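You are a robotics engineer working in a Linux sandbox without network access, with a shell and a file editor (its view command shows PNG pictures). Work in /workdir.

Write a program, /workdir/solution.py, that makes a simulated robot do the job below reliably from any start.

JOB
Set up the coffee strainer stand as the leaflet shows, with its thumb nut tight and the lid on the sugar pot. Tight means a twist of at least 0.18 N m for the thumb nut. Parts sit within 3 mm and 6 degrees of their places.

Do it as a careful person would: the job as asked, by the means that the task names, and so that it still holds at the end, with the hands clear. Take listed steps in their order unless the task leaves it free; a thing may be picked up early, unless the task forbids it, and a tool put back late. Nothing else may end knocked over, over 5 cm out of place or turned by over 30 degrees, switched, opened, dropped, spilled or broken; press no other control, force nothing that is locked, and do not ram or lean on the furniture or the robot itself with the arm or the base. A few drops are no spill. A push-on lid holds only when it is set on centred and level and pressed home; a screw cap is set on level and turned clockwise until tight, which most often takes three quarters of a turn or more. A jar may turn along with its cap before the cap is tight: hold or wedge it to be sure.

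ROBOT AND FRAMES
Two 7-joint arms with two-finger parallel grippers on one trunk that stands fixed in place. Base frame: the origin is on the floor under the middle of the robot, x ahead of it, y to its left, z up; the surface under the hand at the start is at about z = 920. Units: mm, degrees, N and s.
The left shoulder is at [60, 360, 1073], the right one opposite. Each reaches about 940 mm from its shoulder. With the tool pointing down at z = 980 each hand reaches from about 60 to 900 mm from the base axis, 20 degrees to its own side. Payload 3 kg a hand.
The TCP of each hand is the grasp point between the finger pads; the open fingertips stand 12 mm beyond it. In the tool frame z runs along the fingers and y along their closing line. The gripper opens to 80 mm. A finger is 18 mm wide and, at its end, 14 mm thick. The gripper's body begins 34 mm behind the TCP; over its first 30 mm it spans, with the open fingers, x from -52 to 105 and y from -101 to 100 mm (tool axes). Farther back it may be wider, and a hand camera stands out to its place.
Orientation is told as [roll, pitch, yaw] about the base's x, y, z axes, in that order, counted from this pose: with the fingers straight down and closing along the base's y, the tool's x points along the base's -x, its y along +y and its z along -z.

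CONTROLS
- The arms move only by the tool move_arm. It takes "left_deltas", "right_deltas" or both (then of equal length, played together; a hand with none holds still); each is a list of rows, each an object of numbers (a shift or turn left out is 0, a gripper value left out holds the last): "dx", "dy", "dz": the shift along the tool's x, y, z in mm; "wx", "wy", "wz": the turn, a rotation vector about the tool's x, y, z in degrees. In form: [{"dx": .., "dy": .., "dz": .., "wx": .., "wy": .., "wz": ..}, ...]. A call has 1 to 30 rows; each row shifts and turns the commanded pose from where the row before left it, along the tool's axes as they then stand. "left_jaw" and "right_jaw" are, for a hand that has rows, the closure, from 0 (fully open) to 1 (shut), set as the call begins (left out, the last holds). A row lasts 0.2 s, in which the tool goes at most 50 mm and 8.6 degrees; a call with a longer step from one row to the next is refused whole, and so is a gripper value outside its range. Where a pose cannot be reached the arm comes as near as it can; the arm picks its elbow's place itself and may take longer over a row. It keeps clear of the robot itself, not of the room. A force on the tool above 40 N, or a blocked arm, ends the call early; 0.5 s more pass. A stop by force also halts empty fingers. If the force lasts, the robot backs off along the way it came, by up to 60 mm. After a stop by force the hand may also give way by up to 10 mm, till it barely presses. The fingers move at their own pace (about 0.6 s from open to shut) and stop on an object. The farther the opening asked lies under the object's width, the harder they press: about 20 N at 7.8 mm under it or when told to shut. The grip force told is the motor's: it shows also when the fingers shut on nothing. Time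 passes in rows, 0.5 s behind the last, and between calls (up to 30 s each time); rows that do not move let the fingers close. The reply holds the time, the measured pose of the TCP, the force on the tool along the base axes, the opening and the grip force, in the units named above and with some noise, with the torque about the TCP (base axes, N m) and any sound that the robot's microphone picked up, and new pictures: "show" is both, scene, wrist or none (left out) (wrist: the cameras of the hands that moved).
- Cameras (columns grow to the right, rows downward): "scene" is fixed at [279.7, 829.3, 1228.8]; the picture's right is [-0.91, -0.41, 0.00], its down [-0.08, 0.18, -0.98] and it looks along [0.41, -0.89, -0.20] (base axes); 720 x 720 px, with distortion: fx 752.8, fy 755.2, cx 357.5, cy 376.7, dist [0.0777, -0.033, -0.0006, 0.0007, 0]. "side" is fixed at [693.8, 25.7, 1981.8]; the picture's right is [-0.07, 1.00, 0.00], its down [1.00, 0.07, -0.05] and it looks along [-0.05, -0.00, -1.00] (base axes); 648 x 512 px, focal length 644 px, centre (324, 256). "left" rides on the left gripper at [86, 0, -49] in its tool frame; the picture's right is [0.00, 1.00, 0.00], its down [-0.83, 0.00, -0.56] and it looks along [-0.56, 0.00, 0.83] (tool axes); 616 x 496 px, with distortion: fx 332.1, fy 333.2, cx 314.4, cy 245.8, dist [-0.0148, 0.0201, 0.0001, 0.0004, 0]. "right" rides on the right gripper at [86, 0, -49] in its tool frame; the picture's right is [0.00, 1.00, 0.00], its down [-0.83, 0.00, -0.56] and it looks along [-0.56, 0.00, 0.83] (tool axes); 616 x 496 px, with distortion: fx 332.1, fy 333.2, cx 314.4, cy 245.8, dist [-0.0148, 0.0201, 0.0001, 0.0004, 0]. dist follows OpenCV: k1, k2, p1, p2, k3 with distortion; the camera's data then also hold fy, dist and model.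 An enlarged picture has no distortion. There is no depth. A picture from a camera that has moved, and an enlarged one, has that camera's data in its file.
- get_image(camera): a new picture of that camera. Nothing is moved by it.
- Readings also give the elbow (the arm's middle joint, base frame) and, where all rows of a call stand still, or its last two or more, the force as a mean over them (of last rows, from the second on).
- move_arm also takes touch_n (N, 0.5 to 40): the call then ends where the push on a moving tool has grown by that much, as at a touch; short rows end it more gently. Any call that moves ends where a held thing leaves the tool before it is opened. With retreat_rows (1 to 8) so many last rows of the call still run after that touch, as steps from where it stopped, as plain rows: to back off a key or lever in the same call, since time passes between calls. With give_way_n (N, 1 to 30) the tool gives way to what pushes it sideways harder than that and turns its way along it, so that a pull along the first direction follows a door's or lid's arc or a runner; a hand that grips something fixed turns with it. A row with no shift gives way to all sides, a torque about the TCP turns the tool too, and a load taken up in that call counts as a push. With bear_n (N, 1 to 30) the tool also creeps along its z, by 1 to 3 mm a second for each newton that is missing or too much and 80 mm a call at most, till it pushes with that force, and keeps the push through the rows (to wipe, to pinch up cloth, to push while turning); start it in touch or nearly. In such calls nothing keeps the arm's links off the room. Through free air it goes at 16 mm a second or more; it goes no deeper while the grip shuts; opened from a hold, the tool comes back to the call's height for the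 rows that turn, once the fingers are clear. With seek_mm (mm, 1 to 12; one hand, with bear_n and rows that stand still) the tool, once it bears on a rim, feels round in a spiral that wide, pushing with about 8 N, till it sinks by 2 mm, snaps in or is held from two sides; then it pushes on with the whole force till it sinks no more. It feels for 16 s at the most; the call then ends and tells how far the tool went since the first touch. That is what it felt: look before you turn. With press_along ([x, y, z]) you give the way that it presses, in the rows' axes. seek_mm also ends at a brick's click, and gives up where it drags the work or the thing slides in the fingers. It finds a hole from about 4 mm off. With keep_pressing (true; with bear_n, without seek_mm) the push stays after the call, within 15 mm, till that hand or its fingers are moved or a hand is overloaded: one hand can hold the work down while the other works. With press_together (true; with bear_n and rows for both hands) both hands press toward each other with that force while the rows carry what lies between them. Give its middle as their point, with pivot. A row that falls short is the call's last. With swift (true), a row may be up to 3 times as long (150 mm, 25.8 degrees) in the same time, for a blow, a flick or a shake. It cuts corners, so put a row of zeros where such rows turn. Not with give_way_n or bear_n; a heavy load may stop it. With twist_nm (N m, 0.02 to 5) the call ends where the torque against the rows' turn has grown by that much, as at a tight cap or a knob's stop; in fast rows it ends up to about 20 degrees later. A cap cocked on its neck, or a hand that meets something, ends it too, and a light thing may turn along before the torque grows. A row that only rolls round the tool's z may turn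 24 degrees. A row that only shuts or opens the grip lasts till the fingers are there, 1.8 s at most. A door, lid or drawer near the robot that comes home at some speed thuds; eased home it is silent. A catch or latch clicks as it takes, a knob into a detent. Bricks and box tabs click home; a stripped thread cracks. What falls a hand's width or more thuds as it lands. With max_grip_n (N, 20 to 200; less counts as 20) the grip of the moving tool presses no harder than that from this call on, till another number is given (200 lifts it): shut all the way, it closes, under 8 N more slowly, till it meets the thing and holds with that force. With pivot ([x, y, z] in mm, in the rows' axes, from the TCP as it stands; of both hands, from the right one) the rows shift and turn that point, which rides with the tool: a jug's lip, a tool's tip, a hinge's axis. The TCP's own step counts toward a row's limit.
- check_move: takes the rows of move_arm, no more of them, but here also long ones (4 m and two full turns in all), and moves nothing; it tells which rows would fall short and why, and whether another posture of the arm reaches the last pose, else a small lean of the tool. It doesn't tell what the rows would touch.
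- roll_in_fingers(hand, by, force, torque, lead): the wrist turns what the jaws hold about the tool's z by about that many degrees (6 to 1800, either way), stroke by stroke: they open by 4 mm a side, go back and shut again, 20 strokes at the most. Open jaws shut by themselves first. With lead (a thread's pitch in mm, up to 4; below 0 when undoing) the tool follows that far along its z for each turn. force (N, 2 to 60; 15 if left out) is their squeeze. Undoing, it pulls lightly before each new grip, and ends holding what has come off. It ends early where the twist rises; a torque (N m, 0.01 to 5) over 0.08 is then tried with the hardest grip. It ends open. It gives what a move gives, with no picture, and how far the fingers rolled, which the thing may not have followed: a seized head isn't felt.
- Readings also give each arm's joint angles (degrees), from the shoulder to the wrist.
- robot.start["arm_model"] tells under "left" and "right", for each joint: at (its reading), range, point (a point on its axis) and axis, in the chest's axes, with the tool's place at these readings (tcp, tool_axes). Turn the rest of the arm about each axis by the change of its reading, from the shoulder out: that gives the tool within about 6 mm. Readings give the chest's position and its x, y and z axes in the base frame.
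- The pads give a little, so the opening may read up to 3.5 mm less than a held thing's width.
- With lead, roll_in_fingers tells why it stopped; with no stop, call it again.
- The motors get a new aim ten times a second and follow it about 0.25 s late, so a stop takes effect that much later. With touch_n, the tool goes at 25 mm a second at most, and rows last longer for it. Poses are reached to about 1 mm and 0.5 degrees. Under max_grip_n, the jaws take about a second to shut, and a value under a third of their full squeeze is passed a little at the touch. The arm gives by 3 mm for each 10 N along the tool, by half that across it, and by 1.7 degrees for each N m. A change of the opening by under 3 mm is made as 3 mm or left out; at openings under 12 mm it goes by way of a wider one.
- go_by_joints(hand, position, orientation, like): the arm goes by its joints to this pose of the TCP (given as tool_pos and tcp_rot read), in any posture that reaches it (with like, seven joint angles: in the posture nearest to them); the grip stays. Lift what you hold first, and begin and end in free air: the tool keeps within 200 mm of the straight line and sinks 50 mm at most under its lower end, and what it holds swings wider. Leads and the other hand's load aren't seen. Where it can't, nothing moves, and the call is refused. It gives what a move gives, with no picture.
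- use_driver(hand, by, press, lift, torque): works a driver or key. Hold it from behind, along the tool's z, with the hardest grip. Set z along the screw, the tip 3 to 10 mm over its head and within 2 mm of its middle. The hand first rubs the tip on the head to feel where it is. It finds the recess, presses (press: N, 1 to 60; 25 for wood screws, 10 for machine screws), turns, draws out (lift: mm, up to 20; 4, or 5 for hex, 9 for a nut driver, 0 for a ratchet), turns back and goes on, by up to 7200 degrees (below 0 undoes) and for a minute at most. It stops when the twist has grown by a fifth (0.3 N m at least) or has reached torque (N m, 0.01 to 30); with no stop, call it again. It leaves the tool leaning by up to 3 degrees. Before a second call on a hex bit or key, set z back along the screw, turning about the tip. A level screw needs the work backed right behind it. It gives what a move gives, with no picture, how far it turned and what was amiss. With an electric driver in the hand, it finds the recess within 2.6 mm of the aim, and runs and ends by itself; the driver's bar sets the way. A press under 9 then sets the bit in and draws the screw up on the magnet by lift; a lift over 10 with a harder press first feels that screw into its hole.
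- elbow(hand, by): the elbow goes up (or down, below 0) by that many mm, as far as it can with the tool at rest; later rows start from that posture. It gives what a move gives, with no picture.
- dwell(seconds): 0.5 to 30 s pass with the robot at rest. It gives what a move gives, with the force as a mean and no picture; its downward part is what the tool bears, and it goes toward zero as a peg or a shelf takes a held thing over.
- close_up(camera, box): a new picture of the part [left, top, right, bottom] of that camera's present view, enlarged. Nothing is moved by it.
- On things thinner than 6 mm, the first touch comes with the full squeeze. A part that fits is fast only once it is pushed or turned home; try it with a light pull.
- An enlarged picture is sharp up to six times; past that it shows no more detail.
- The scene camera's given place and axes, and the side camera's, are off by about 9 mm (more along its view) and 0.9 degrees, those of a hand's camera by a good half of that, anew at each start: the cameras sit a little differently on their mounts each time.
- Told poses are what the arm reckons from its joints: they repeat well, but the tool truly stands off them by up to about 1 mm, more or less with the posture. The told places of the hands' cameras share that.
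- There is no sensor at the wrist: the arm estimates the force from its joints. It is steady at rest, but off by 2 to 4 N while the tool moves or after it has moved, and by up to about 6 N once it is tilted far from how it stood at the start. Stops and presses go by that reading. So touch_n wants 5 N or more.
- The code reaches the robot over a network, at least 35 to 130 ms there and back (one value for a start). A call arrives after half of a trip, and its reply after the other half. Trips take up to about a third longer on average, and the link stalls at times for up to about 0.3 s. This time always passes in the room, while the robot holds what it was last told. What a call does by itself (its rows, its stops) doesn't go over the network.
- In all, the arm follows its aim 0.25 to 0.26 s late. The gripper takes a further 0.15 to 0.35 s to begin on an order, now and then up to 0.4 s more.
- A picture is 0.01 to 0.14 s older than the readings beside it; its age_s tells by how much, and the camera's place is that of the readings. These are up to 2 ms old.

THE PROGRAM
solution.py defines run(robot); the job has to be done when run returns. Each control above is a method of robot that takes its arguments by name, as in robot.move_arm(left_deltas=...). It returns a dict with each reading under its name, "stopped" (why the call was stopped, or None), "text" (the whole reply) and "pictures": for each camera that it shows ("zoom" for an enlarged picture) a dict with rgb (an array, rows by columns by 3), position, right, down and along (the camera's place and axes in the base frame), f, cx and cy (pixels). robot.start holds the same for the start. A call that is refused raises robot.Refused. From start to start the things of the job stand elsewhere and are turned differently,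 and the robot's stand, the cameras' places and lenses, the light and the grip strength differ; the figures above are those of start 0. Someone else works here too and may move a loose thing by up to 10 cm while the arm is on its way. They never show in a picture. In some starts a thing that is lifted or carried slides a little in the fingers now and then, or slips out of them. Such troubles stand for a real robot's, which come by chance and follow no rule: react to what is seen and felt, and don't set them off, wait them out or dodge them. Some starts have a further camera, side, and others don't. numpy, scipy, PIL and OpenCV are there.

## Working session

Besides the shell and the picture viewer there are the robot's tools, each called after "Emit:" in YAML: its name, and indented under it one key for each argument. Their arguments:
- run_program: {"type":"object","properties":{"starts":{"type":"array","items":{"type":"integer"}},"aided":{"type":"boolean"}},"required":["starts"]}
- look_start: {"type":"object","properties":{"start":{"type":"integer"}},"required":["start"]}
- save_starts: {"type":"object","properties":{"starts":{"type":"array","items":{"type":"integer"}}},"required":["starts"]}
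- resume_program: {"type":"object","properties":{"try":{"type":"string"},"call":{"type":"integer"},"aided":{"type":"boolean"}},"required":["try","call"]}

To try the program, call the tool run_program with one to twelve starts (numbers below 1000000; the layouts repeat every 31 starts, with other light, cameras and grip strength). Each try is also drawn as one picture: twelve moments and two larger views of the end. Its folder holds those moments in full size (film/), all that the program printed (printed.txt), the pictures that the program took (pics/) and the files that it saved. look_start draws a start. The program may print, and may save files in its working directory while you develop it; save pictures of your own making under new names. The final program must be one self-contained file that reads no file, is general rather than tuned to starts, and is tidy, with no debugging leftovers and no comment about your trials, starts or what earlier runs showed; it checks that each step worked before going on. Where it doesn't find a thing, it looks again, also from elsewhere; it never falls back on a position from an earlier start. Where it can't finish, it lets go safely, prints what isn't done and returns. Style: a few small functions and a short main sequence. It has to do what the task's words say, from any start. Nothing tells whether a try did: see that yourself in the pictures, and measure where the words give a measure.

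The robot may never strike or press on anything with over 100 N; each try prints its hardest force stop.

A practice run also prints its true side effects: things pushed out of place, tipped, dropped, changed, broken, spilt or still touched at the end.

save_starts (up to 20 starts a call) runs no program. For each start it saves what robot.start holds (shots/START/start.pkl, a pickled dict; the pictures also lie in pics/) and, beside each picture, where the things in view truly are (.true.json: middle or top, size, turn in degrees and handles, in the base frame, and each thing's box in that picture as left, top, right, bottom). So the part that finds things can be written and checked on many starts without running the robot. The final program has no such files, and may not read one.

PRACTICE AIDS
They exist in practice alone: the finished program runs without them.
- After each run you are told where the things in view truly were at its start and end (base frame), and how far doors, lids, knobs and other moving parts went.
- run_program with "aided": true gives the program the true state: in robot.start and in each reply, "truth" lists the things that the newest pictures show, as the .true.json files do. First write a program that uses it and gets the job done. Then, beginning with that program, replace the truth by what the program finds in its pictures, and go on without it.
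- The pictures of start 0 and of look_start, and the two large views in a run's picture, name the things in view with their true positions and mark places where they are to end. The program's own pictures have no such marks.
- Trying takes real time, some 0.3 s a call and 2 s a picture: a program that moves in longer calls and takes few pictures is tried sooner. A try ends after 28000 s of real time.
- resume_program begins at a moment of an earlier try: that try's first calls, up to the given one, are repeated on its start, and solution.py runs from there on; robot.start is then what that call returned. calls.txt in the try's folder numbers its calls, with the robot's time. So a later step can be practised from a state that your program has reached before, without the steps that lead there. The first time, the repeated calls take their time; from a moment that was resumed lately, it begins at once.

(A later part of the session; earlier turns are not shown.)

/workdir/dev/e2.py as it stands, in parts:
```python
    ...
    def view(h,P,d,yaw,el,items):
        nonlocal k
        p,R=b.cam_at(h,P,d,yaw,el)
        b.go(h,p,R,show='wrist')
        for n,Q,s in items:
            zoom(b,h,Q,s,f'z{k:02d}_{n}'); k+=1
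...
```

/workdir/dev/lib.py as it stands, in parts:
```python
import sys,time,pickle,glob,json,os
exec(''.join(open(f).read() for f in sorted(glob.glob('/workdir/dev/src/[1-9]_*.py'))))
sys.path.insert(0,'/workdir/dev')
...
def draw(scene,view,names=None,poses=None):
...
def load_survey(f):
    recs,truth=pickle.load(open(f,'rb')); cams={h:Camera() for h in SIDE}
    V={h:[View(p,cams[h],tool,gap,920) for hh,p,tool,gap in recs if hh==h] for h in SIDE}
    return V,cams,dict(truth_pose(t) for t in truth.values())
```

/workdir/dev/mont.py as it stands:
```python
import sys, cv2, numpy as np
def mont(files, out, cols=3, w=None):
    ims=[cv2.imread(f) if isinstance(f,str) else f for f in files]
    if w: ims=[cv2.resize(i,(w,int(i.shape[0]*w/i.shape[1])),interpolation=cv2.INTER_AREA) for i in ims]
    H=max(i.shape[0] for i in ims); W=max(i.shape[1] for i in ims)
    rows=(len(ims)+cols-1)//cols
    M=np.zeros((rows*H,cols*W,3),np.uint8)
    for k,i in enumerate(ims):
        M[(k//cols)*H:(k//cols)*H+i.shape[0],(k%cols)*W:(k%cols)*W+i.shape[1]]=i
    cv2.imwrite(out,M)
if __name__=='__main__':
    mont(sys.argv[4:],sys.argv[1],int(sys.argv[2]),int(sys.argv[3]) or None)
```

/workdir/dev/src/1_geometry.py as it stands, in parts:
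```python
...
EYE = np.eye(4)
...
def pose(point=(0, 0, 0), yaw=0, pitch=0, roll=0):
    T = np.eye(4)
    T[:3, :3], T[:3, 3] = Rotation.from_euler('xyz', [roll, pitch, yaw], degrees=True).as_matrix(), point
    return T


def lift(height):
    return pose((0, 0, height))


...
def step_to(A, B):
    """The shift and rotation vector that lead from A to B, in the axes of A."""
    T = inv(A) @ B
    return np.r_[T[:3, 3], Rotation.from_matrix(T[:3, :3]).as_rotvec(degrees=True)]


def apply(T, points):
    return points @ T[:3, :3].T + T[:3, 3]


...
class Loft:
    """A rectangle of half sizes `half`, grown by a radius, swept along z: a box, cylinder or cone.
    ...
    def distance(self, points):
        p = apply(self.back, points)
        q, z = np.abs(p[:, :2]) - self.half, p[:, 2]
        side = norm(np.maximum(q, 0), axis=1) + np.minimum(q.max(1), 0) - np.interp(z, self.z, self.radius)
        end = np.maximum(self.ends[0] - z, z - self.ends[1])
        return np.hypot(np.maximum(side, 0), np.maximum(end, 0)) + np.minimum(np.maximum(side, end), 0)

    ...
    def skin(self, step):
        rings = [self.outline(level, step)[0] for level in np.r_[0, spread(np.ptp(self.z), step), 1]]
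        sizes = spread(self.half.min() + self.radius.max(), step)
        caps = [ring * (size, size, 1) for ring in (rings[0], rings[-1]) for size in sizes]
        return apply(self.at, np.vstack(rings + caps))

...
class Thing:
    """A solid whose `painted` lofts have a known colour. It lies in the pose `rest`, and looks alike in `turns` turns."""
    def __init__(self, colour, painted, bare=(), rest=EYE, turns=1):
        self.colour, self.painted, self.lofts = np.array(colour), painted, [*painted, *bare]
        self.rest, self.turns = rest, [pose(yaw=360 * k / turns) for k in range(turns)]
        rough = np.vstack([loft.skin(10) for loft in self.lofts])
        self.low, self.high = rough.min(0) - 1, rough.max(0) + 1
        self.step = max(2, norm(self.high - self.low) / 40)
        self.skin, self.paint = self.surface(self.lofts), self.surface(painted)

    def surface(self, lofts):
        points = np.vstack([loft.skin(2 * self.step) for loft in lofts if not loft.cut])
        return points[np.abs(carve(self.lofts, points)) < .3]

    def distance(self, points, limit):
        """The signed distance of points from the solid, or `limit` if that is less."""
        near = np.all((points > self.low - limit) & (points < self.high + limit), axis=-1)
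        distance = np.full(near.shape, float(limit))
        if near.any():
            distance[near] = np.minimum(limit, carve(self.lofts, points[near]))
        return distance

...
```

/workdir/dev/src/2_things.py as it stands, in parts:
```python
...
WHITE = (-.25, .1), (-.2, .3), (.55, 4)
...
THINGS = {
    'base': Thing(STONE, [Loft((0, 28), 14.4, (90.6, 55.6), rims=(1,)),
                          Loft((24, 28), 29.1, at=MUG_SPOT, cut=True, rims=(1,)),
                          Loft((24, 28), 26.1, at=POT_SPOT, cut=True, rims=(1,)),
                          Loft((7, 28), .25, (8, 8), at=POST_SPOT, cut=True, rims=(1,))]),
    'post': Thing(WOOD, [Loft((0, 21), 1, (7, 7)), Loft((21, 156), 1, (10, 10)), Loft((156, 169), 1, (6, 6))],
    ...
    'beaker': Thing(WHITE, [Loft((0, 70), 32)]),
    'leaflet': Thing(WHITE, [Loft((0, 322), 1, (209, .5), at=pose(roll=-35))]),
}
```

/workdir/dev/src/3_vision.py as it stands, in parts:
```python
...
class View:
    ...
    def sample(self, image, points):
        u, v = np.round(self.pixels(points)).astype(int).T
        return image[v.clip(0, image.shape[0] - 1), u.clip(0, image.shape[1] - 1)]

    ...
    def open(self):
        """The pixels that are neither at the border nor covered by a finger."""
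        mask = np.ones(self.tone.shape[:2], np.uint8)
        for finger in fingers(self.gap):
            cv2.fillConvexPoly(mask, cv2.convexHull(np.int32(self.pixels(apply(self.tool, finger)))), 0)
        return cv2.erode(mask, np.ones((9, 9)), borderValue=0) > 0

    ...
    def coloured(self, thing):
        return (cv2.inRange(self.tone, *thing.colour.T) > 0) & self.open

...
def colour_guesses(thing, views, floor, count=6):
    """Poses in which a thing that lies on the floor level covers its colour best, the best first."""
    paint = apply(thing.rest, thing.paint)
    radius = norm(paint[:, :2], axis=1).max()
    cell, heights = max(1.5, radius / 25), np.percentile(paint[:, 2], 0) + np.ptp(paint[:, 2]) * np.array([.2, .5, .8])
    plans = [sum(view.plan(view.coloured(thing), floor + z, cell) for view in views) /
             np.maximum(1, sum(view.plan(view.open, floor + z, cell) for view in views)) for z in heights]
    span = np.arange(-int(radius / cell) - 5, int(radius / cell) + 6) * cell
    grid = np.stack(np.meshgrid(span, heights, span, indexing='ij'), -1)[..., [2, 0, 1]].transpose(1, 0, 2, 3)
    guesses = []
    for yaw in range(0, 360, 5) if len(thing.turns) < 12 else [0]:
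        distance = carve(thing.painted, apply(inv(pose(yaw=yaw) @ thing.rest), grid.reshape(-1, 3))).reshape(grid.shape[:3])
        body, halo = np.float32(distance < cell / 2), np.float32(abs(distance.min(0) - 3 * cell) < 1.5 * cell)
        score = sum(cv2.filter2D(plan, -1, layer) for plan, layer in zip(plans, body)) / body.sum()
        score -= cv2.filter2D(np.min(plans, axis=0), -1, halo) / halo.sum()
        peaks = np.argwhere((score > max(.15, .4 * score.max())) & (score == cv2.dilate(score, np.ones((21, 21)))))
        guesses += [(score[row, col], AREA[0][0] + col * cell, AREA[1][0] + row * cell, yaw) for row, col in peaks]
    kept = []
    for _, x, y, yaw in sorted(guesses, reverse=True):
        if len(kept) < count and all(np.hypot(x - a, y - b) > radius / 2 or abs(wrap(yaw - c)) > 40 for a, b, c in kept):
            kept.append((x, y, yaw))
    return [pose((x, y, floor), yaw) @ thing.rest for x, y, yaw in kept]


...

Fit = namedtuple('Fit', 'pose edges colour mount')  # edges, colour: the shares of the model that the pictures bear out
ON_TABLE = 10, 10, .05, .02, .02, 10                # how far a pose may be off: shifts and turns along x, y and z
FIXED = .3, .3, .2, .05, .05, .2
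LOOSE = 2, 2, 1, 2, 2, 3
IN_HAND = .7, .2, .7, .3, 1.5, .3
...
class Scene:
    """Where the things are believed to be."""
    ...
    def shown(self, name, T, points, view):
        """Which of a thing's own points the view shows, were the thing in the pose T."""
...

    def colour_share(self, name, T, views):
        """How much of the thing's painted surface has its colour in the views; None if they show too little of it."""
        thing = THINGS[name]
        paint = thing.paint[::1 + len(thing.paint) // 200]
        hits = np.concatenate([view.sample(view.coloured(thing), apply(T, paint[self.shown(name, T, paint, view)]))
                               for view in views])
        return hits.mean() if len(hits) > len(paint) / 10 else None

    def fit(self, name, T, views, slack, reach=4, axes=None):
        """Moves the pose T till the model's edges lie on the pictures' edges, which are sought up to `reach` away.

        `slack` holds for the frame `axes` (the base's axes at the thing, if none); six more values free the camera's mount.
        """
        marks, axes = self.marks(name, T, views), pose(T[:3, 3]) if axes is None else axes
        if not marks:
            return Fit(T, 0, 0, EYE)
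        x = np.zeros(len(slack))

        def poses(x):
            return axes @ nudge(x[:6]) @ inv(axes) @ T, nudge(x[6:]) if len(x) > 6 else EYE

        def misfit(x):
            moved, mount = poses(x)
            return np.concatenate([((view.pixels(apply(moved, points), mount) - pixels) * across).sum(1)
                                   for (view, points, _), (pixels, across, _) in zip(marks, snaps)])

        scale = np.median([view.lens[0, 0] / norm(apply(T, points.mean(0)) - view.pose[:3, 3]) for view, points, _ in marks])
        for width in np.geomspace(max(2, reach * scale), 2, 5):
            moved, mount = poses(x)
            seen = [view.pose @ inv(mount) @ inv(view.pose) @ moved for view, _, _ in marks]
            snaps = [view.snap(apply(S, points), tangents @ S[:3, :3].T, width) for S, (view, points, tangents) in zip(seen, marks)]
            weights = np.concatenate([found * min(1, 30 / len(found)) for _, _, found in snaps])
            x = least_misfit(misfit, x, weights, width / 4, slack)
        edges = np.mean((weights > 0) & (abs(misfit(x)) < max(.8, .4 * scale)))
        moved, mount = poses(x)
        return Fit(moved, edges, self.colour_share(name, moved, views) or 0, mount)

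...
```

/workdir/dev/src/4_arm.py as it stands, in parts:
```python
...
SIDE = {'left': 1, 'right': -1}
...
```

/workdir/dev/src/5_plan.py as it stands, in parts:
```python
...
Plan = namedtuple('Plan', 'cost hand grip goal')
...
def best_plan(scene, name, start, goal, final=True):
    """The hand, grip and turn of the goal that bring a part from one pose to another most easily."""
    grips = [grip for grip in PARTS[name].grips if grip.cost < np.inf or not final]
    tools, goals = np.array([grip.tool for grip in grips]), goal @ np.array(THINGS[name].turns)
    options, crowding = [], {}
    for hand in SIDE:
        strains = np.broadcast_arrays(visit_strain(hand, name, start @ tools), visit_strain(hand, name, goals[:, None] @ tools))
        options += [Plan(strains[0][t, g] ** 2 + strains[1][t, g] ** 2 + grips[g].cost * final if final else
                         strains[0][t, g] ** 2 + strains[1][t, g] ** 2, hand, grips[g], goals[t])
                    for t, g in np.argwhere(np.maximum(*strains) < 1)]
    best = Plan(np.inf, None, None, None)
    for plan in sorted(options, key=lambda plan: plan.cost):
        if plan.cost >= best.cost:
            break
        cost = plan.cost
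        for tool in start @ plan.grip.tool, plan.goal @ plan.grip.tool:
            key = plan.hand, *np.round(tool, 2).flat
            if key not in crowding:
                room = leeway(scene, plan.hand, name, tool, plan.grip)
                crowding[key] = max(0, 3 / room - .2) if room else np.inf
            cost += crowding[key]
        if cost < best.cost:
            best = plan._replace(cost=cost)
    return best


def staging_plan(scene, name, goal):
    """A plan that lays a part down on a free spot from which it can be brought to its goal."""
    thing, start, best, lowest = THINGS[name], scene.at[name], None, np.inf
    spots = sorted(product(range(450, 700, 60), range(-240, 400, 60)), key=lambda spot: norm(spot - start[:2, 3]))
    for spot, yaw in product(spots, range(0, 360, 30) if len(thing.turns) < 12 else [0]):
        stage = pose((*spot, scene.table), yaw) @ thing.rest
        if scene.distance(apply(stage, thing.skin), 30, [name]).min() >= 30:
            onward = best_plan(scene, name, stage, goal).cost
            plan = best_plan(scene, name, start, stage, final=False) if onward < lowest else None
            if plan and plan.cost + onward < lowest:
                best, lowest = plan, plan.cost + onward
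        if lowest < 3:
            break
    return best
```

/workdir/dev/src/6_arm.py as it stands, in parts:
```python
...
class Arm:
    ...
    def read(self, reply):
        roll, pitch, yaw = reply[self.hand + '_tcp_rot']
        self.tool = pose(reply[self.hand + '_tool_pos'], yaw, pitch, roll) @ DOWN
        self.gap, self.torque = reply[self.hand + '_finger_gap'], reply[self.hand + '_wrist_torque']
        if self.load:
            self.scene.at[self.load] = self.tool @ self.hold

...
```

```bash
cd /workdir; cat > dev/sub.py <<'E'
import glob
def sub(a,b):
    hits=[f for f in sorted(glob.glob('/workdir/dev/src/[1-9]_*.py')) if a in open(f).read()]
    assert len(hits)==1 and open(hits[0]).read().count(a)==1,(a,hits)
    s=open(hits[0]).read(); open(hits[0],'w').write(s.replace(a,b))
def between(a,z,b):
    hits=[f for f in sorted(glob.glob('/workdir/dev/src/[1-9]_*.py')) if a in open(f).read()]
    assert len(hits)==1 and open(hits[0]).read().count(a)==1,(a,hits)
    s=open(hits[0]).read(); i=s.index(a); j=s.index(z,i+len(a)) if z else len(s); open(hits[0],'w').write(s[:i]+b+s[j:])
E
PYTHONPATH=dev python3 - <<'E'
from sub import *
sub("""    'leaflet': Thing(WHITE, [Loft((0, 322), 1, (209, .5), at=pose(roll=-35))]),""",
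"""    'leaflet': Thing(WHITE, [Loft((0, 24), 1, (209, 3), at=pose((0, 4, -1), roll=-35))],
                     [Loft((0, 322), 1, (209, 3), at=pose((0, 4, -1), roll=-35))]),""")
sub("        hits = np.concatenate([view.sample(view.coloured(thing), apply(T, paint[self.shown(name, T, paint, view)]))\n                               for view in views])",
"        hits = np.concatenate([view.sample(cv2.dilate(np.uint8(view.coloured(thing)), np.ones((5, 5))),\n                                           apply(T, paint[self.shown(name, T, paint, view)])) for view in views])")
sub("    return [pose((x, y, floor), yaw) @ thing.rest for x, y, yaw in kept]","    return [pose((x, y, floor), yaw) @ thing.rest for x, y, yaw in kept]")
E
cat > dev/t_find.py <<'E'
exec(open('/workdir/dev/lib.py').read())
cal=pickle.load(open('dev/cal16.pkl','rb'))
names=sys.argv[2].split(',') if len(sys.argv)>2 else [n for n in THINGS if n not in('base','beaker')]
for f in sorted(glob.glob(sys.argv[1])):
    V,cams,TR=load_survey(f); sc=Scene()
    for h in SIDE: cams[h].mount,sc.at['base']=cal[f,h]
    views=V['left'][:3]+V['right'][:3]; print(f)
    for n in names:
        t=time.time(); fits=[]
        for g in colour_guesses(THINGS[n],views,920):
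            per=[sc.fit(n,g,[v],ON_TABLE,max(5,THINGS[n].step)) for v in views]
            per=[p for p in per if p.colour>0]
            if per: fits.append(max(per,key=lambda p:p.edges)._replace(edges=np.mean([p.edges for p in per]),colour=np.mean([p.colour for p in per]),mount=len(per)))
        o=sorted(range(len(fits)),key=lambda i:-fits[i].edges*min(.6,fits[i].colour))
        def err(T):
            e=step_to(TR[n],T); return '%.1f/%.1f'%(norm(e[:3]),norm(e[3:]) if len(THINGS[n].turns)<12 and n!='beaker' else 0)
        print('  %-9s'%n,' | '.join('#%d %s e%.2f c%.2f v%d'%(i,err(fits[i].pose),fits[i].edges,fits[i].colour,fits[i].mount) for i in o[:3]),'%.1fs'%(time.time()-t))
        if o: sc.at[n]=fits[o[0]].pose
        if n=='strainer': sc.at['beaker']=sc.at[n]@lift(-70)
E
python3 dev/t_find.py 'runs/016_start3[1-4]/survey.pkl'
```

```text
runs/016_start31/survey.pkl
  post      #0 2.0/0.2 e0.78 c0.90 v6 | #1 171.9/179.8 e0.56 c0.86 v6 | #3 201.4/160.7 e0.24 c0.45 v4 1.8s
  mug       #0 0.9/0.3 e0.68 c0.76 v2 | #4 0.9/123.5 e0.64 c0.70 v2 | #3 0.9/148.5 e0.61 c0.62 v2 3.7s
  pot       #1 2.0/0.0 e0.92 c0.98 v3 | #0 178.7/0.0 e0.31 c0.79 v2 0.3s
  lid       #0 1.4/0.0 e0.93 c0.95 v2 | #1 456.7/0.0 e0.26 c0.39 v4 0.3s
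  ring arm  #0 1.5/0.4 e0.82 c0.95 v4 | #5 141.2/163.9 e0.64 c0.72 v4 | #4 103.9/94.0 e0.63 c0.72 v4 4.0s
  nut       #0 2.4/0.0 e0.78 c1.00 v4 | #2 465.8/0.0 e0.49 c1.00 v2 | #1 444.4/0.0 e0.37 c1.00 v2 0.4s
  strainer  #0 1.5/0.1 e0.84 c1.00 v2 | #1 150.3/171.7 e0.27 c0.95 v2 | #2 149.2/150.9 e0.26 c0.57 v2 1.1s
  leaflet   #1 2.9/0.1 e0.87 c0.92 v6 | #0 18.0/179.9 e0.43 c0.93 v6 | #4 122.8/175.7 e0.30 c0.63 v4 1.0s
runs/016_start32/survey.pkl
  post      #0 0.5/0.2 e0.80 c0.98 v6 | #1 168.1/179.9 e0.60 c0.97 v6 | #3 203.8/146.8 e0.20 c0.47 v6 1.7s
  mug       #1 0.9/0.5 e0.73 c0.72 v2 | #4 0.9/89.6 e0.55 c0.63 v2 | #3 0.9/69.6 e0.53 c0.73 v2 3.6s
  pot       #1 0.2/0.0 e0.90 c0.97 v2 | #0 344.6/0.0 e0.31 c0.58 v2 0.3s
  lid       #0 1.0/0.0 e0.87 c0.91 v2 | #1 329.9/0.0 e0.29 c0.40 v2 0.3s
  ring arm  #0 0.6/0.1 e0.77 c0.96 v4 | #1 107.5/99.1 e0.61 c0.61 v2 | #2 97.0/86.5 e0.59 c0.61 v2 3.4s
  nut       #0 0.8/0.0 e0.92 c0.96 v2 | #1 336.2/0.0 e0.40 c0.99 v2 0.2s
  strainer  #1 1.5/0.5 e0.84 c0.99 v2 | #0 150.6/179.7 e0.33 c0.97 v2 | #5 109.0/136.2 e0.16 c0.37 v2 1.2s
  leaflet   #2 0.2/0.1 e0.98 c0.90 v6 | #0 13.2/180.0 e0.56 c0.98 v6 | #3 137.3/22.3 e0.23 c0.74 v3 1.0s
runs/016_start33/survey.pkl
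  post      #1 3.1/0.1 e0.82 c0.98 v6 | #0 169.2/179.8 e0.62 c0.97 v6 | #5 91.4/142.5 e0.18 c0.50 v5 1.7s
  mug       #0 0.9/0.1 e0.66 c0.78 v2 | #2 1.4/50.0 e0.64 c0.66 v2 | #5 1.4/45.6 e0.62 c0.70 v2 3.7s
  pot       #1 1.5/0.0 e0.92 c0.95 v2 | #0 228.0/0.0 e0.25 c0.78 v3 0.3s
  lid       #0 2.7/0.0 e0.80 c0.97 v3 | #2 233.5/0.0 e0.42 c0.38 v1 | #1 126.1/0.0 e0.22 c0.39 v4 0.4s
  ring arm  #0 1.4/0.3 e0.82 c0.93 v5 | #4 132.5/138.1 e0.58 c0.71 v3 | #1 128.9/132.0 e0.58 c0.73 v3 3.5s
  nut       #0 1.3/0.0 e0.70 c0.98 v4 | #3 119.6/0.0 e0.42 c1.00 v1 | #1 119.8/0.0 e0.34 c0.99 v3 0.4s
  strainer  #0 3.0/0.0 e0.83 c1.00 v2 | #1 151.8/179.1 e0.23 c0.97 v2 | #3 54.5/42.5 e0.15 c0.47 v2 1.1s
  leaflet   #3 2.2/0.5 e0.88 c0.92 v6 | #0 14.1/179.6 e0.48 c0.96 v6 | #1 142.7/151.9 e0.31 c0.94 v3 1.2s
runs/016_start34/survey.pkl
  post      #1 2.2/0.0 e0.87 c0.98 v6 | #0 170.9/180.0 e0.63 c0.97 v6 | #5 292.9/99.3 e0.24 c0.46 v4 1.6s
  mug       #0 3.5/0.4 e0.75 c0.75 v3 | #5 1.3/125.7 e0.66 c0.61 v2 | #4 1.1/81.2 e0.64 c0.61 v2 4.2s
  pot       #1 0.5/0.0 e0.95 c0.98 v4 | #0 309.2/0.0 e0.27 c0.87 v2 0.3s
  lid       #0 1.0/0.0 e0.88 c0.93 v2 | #1 366.1/0.0 e0.21 c0.40 v5 0.5s
  ring arm  #0 0.9/0.4 e0.84 c0.96 v5 | #2 60.8/51.7 e0.73 c0.81 v5 | #5 105.7/97.1 e0.72 c0.77 v5 3.6s
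  nut       #0 0.5/0.0 e0.76 c0.99 v5 | #1 358.9/0.0 e0.46 c1.00 v2 | #2 382.2/0.0 e0.33 c1.00 v2 0.4s
  strainer  #1 2.2/0.1 e0.83 c0.99 v2 | #0 146.8/179.8 e0.29 c0.95 v2 | #5 47.1/47.2 e0.15 c0.40 v2 1.2s
  leaflet   #4 1.3/0.4 e0.97 c0.90 v6 | #0 12.9/179.8 e0.61 c0.96 v6 | #5 168.7/51.3 e0.31 c0.89 v2 1.0s
```

```bash
cd /workdir; PYTHONPATH=dev python3 - <<'E'
from sub import *
sub("        self.skin, self.paint = self.surface(self.lofts), self.surface(painted)\n\n    def surface(self, lofts):\n        points = np.vstack([loft.skin(2 * self.step) for loft in lofts if not loft.cut])\n",
"        self.round = turns > 4\n        self.skin = np.vstack([self.surface(loft) for loft in self.lofts if not loft.cut])\n        self.patches = [self.surface(loft) for loft in painted if not loft.cut]\n\n    def surface(self, loft):\n        points = loft.skin(2 * self.step)\n")
sub("    paint = apply(thing.rest, thing.paint)\n","    paint = apply(thing.rest, np.vstack(thing.patches))\n")
sub("np.percentile(paint[:, 2], 0) +","paint[:, 2].min() +")
sub("range(0, 360, 5) if len(thing.turns) < 12 else [0]:","[0] if thing.round else range(0, 360, 5):")
sub("range(0, 360, 30) if len(thing.turns) < 12 else [0]):","[0] if thing.round else range(0, 360, 30)):")
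between("    def colour_share(","    def fit(",'''    def colour_share(self, name, T, view):
        """How much of the thing's painted patches has its colour in the view; None if that shows too little of them."""
        coloured, shares = cv2.dilate(np.uint8(view.coloured(THINGS[name])), np.ones((5, 5))), []
        for patch in THINGS[name].patches:
            patch = patch[::1 + len(patch) // 150]
            shown = self.shown(name, T, patch, view)
            if shown.mean() > .12:
                shares.append(view.sample(coloured, apply(T, patch[shown])).mean())
        return np.mean(shares) if shares else None

''')
sub("Fit = namedtuple('Fit', 'pose edges colour mount')  # edges, colour: the shares of the model that the pictures bear out",
"Fit = namedtuple('Fit', 'pose share mount')  # share: how much of the model's edges the pictures bear out")
sub("return Fit(T, 0, 0, EYE)","return Fit(T, 0, EYE)")
between("        edges = np.mean((weights > 0)",None,'''        share = np.mean((weights > 0) & (abs(misfit(x)) < max(.8, .4 * scale)))
        moved, mount = poses(x)
        return Fit(moved @ pose(yaw=-step_to(T, moved)[5] * THINGS[name].round), share, mount)

    def likeness(self, name, T, views):
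        """How well the edges and colours in the views agree with the thing lying about there, from 0 to 1."""
        scores = []
        for view in views:
            fit = self.fit(name, T, [view], ON_TABLE, max(5, THINGS[name].step))
            colour = self.colour_share(name, fit.pose, view)
            if fit.share and colour is not None:
                scores.append(fit.share * colour)
        return np.mean(scores) if scores else 0

    def search(self, name, views):
        """Looks all over the table for a thing, and notes where it is. Tells whether it was found."""
        thing = THINGS[name]
        guesses = [T for T in colour_guesses(thing, views, self.table)
                   if self.distance(apply(T, thing.skin), 1, [name]).min() > -6]
        scores = [self.likeness(name, T, views) for T in guesses]
        if max(scores, default=0) < .42:
            return False
        self.at[name] = self.fit(name, guesses[np.argmax(scores)], views, ON_TABLE, max(5, thing.step)).pose
        return True


''')
sub("ON_TABLE = 10, 10, .05, .02, .02, 10                # how far a pose may be off: shifts and turns along x, y and z\nFIXED = .3, .3, .2, .05, .05, .2\n",
"ON_TABLE = 10, 10, .2, .02, .02, 10          # how far a pose may be off: shifts along and turns about x, y and z\nSTEADY = 1, 1, .5, .05, .05, .3\n")
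sub("""        options += [Plan(strains[0][t, g] ** 2 + strains[1][t, g] ** 2 + grips[g].cost * final if final else
                         strains[0][t, g] ** 2 + strains[1][t, g] ** 2, hand, grips[g], goals[t])
                    for t, g in np.argwhere(np.maximum(*strains) < 1)]""",
"""        options += [Plan(strains[0][t, g] ** 2 + strains[1][t, g] ** 2 + (grips[g].cost if final else 0), hand, grips[g], goals[t])
                    for t, g in np.argwhere(np.maximum(*strains) < 1)]""")
E
cat > dev/t_find.py <<'E'
exec(open('/workdir/dev/lib.py').read())
cal=pickle.load(open('dev/cal16.pkl','rb'))
names=sys.argv[2].split(',') if len(sys.argv)>2 else [n for n in THINGS if n not in('base','beaker')]
L=Scene.likeness; log=[]
def lk(s,n,T,v): r=L(s,n,T,v); log.append(r); return r
Scene.likeness=lk
for f in sorted(glob.glob(sys.argv[1])):
    V,cams,TR=load_survey(f); sc=Scene()
    for h in SIDE: cams[h].mount,sc.at['base']=cal[f,h]
    views=V['left'][:3]+V['right'][:3]; out=f[9:16]; t=time.time()
    for n in names:
        log.clear(); ok=sc.search(n,views); s=sorted(log)[::-1]+[0,0]
        e=step_to(TR[n],sc.at[n]) if ok else np.full(6,99.)
        out+=' |%s %.1f/%.1f %.2f %.2f'%(n[:4],norm(e[:3]),0 if THINGS[n].round else norm(e[3:]),s[0],s[1])
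        if n=='strainer' and ok: sc.at['beaker']=sc.at[n]@lift(-70)
    print(out,'%.0fs'%(time.time()-t),flush=True)
E
python3 dev/t_find.py 'runs/016_start*/survey.pkl'
```

```text
start31 |post 0.5/0.1 0.72 0.51 |mug 1.0/0.2 0.60 0.27 |pot 0.7/0.0 0.91 0.25 |lid 1.4/0.0 0.88 0.16 |ring 1.3/0.2 0.72 0.46 |nut 0.7/0.0 0.77 0.48 |stra 1.2/0.3 0.84 0.25 |leaf 3.2/0.2 0.79 0.40 14s
start32 |post 0.4/0.1 0.80 0.58 |mug 1.1/0.3 0.62 0.28 |pot 0.1/0.0 0.88 0.19 |lid 1.2/0.0 0.83 0.16 |ring 0.6/0.2 0.73 0.36 |nut 0.6/0.0 0.89 0.39 |stra 2.1/0.2 0.83 0.32 |leaf 0.6/0.2 0.86 0.55 13s
start33 |post 1.9/0.2 0.77 0.60 |mug 0.9/0.1 0.56 0.31 |pot 1.4/0.0 0.90 0.20 |lid 3.2/0.0 0.78 0.13 |ring 2.8/1.1 0.76 0.41 |nut 2.3/0.0 0.68 0.33 |stra 3.1/0.1 0.83 0.22 |leaf 2.4/0.3 0.80 0.47 15s
start34 |post 1.1/0.4 0.86 0.62 |mug 2.3/0.2 0.53 0.18 |pot 1.2/0.0 0.94 0.22 |lid 0.9/0.0 0.84 0.12 |ring 0.8/0.1 0.80 0.61 |nut 0.4/0.0 0.75 0.44 |stra 1.5/0.1 0.83 0.27 |leaf 0.6/0.6 0.86 0.59 14s
start35 |post 0.9/0.0 0.84 0.60 |mug 2.8/0.4 0.61 0.43 |pot 1.5/0.0 0.91 0.28 |lid 0.9/0.0 0.81 0.18 |ring 1.2/0.0 0.82 0.57 |nut 1.1/0.0 0.86 0.40 |stra 1.7/0.2 0.82 0.26 |leaf 3.4/0.4 0.80 0.44 15s
start36 |post 1.2/0.5 0.76 0.54 |mug 0.7/0.6 0.63 0.24 |pot 1.6/0.0 0.83 0.19 |lid 1.8/0.0 0.79 0.15 |ring 1.3/0.4 0.77 0.60 |nut 0.7/0.0 0.74 0.36 |stra 2.5/0.5 0.81 0.27 |leaf 0.5/0.4 0.81 0.46 13s
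start37 |post 1.2/0.2 0.81 0.56 |mug 0.6/0.1 0.59 0.28 |pot 0.4/0.0 0.68 0.33 |lid 1.5/0.0 0.83 0.13 |ring 0.8/0.4 0.87 0.59 |nut 1.3/0.0 0.71 0.40 |stra 1.3/0.5 0.76 0.45 |leaf 1.7/0.0 0.80 0.51 16s
start38 |post 1.6/0.3 0.78 0.58 |mug 0.9/0.8 0.58 0.32 |pot 1.7/0.0 0.94 0.28 |lid 1.0/0.0 0.84 0.11 |ring 1.9/0.8 0.77 0.40 |nut 1.4/0.0 0.70 0.43 |stra 1.8/0.2 0.80 0.20 |leaf 1.1/0.1 0.88 0.70 14s
start39 |post 0.8/0.1 0.87 0.59 |mug 2.1/0.6 0.61 0.22 |pot 1.3/0.0 0.75 0.16 |lid 0.8/0.0 0.75 0.09 |ring 1.6/0.4 0.75 0.43 |nut 0.4/0.0 0.77 0.32 |stra 1.3/0.1 0.77 0.38 |leaf 5.9/1.3 0.62 0.47 15s
start40 |post 0.4/0.3 0.75 0.56 |mug 1.2/0.4 0.67 0.15 |pot 1.4/0.0 0.77 0.18 |lid 2.3/0.0 0.81 0.12 |ring 1.3/0.2 0.82 0.49 |nut 1.8/0.0 0.72 0.34 |stra 1.5/0.5 0.78 0.22 |leaf 2.0/0.2 0.85 0.58 13s
start41 |post 0.5/0.4 0.87 0.60 |mug 0.6/0.6 0.56 0.25 |pot 0.2/0.0 0.95 0.21 |lid 1.1/0.0 0.86 0.09 |ring 0.8/0.5 0.80 0.49 |nut 1.0/0.0 0.65 0.42 |stra 1.4/0.1 0.85 0.31 |leaf 10.7/179.8 0.65 0.30 12s
start42 |post 1.9/1.1 0.75 0.57 |mug 2.0/0.7 0.61 0.19 |pot 1.1/0.0 0.90 0.23 |lid 0.8/0.0 0.84 0.13 |ring 1.4/0.2 0.79 0.47 |nut 1.8/0.0 0.72 0.35 |stra 171.5/171.5 0.33 0.28 |leaf 1.7/0.2 0.79 0.31 13s
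```

```bash
cd /workdir; rm -f dev/m.png; cat > /tmp/a.py <<'E'
exec(open('/workdir/dev/lib.py').read())
cal=pickle.load(open('dev/cal16.pkl','rb')); ims=[]
for s,n in ((41,'leaflet'),(42,'strainer')):
    f=f'runs/016_start{s}/survey.pkl'
    V,cams,TR=load_survey(f); sc=Scene()
    for h in SIDE: cams[h].mount,sc.at['base']=cal[f,h]
    views=V['left'][:3]+V['right'][:3]
    for g in colour_guesses(THINGS[n],views,920): print(n,step_to(TR[n],g),sc.likeness(n,g,views))
    print('truth',sc.likeness(n,TR[n],views))
    for v in (views[0],views[3],views[4]):
        im=draw(sc,v,[n],TR); m=cv2.resize(np.uint8(v.coloured(THINGS[n])),None,fx=2,fy=2)>0; im[m]=im[m]//2+np.uint8([127,0,127]); ims.append(im)
mont(ims,'dev/m.png',3,520)
E
python3 /tmp/a.py
```

```text
leaflet [  1.95  16.77   0.     0.     0.   179.  ] 0.6508138466427372
leaflet [-5.6  67.49  0.    0.    0.    9.  ] 0.24997925685425687
leaflet [189.73 148.4    0.     0.     0.    89.  ] 0.10011935208866153
leaflet [-115.03   77.84    0.     -0.     -0.   -156.  ] 0.07920227920227921
leaflet [ 55.17 167.61   0.     0.     0.   -51.  ] 0.300334712099418
leaflet [ 80.6 175.6   0.    0.    0.   49. ] 0.2708333333333333
truth 0.6768582323702795
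strainer [152.53   0.12   0.     0.     0.   180.  ] 0.3310360160071143
strainer [  0.04  14.44   0.     0.     0.   -10.  ] 0.27858689400859293
strainer [ 11.76 -37.9    0.     0.     0.    30.  ] 0.09213365451007471
strainer [127.68 -45.78   0.     0.     0.   140.  ] 0.06307393120707831
strainer [ 151.08   63.22    0.     -0.     -0.   -135.  ] 0.06980284178674961
strainer [ 43.05  44.56   0.     0.     0.   -45.  ] 0.08824830786156754
truth 0.7466559657570894
```

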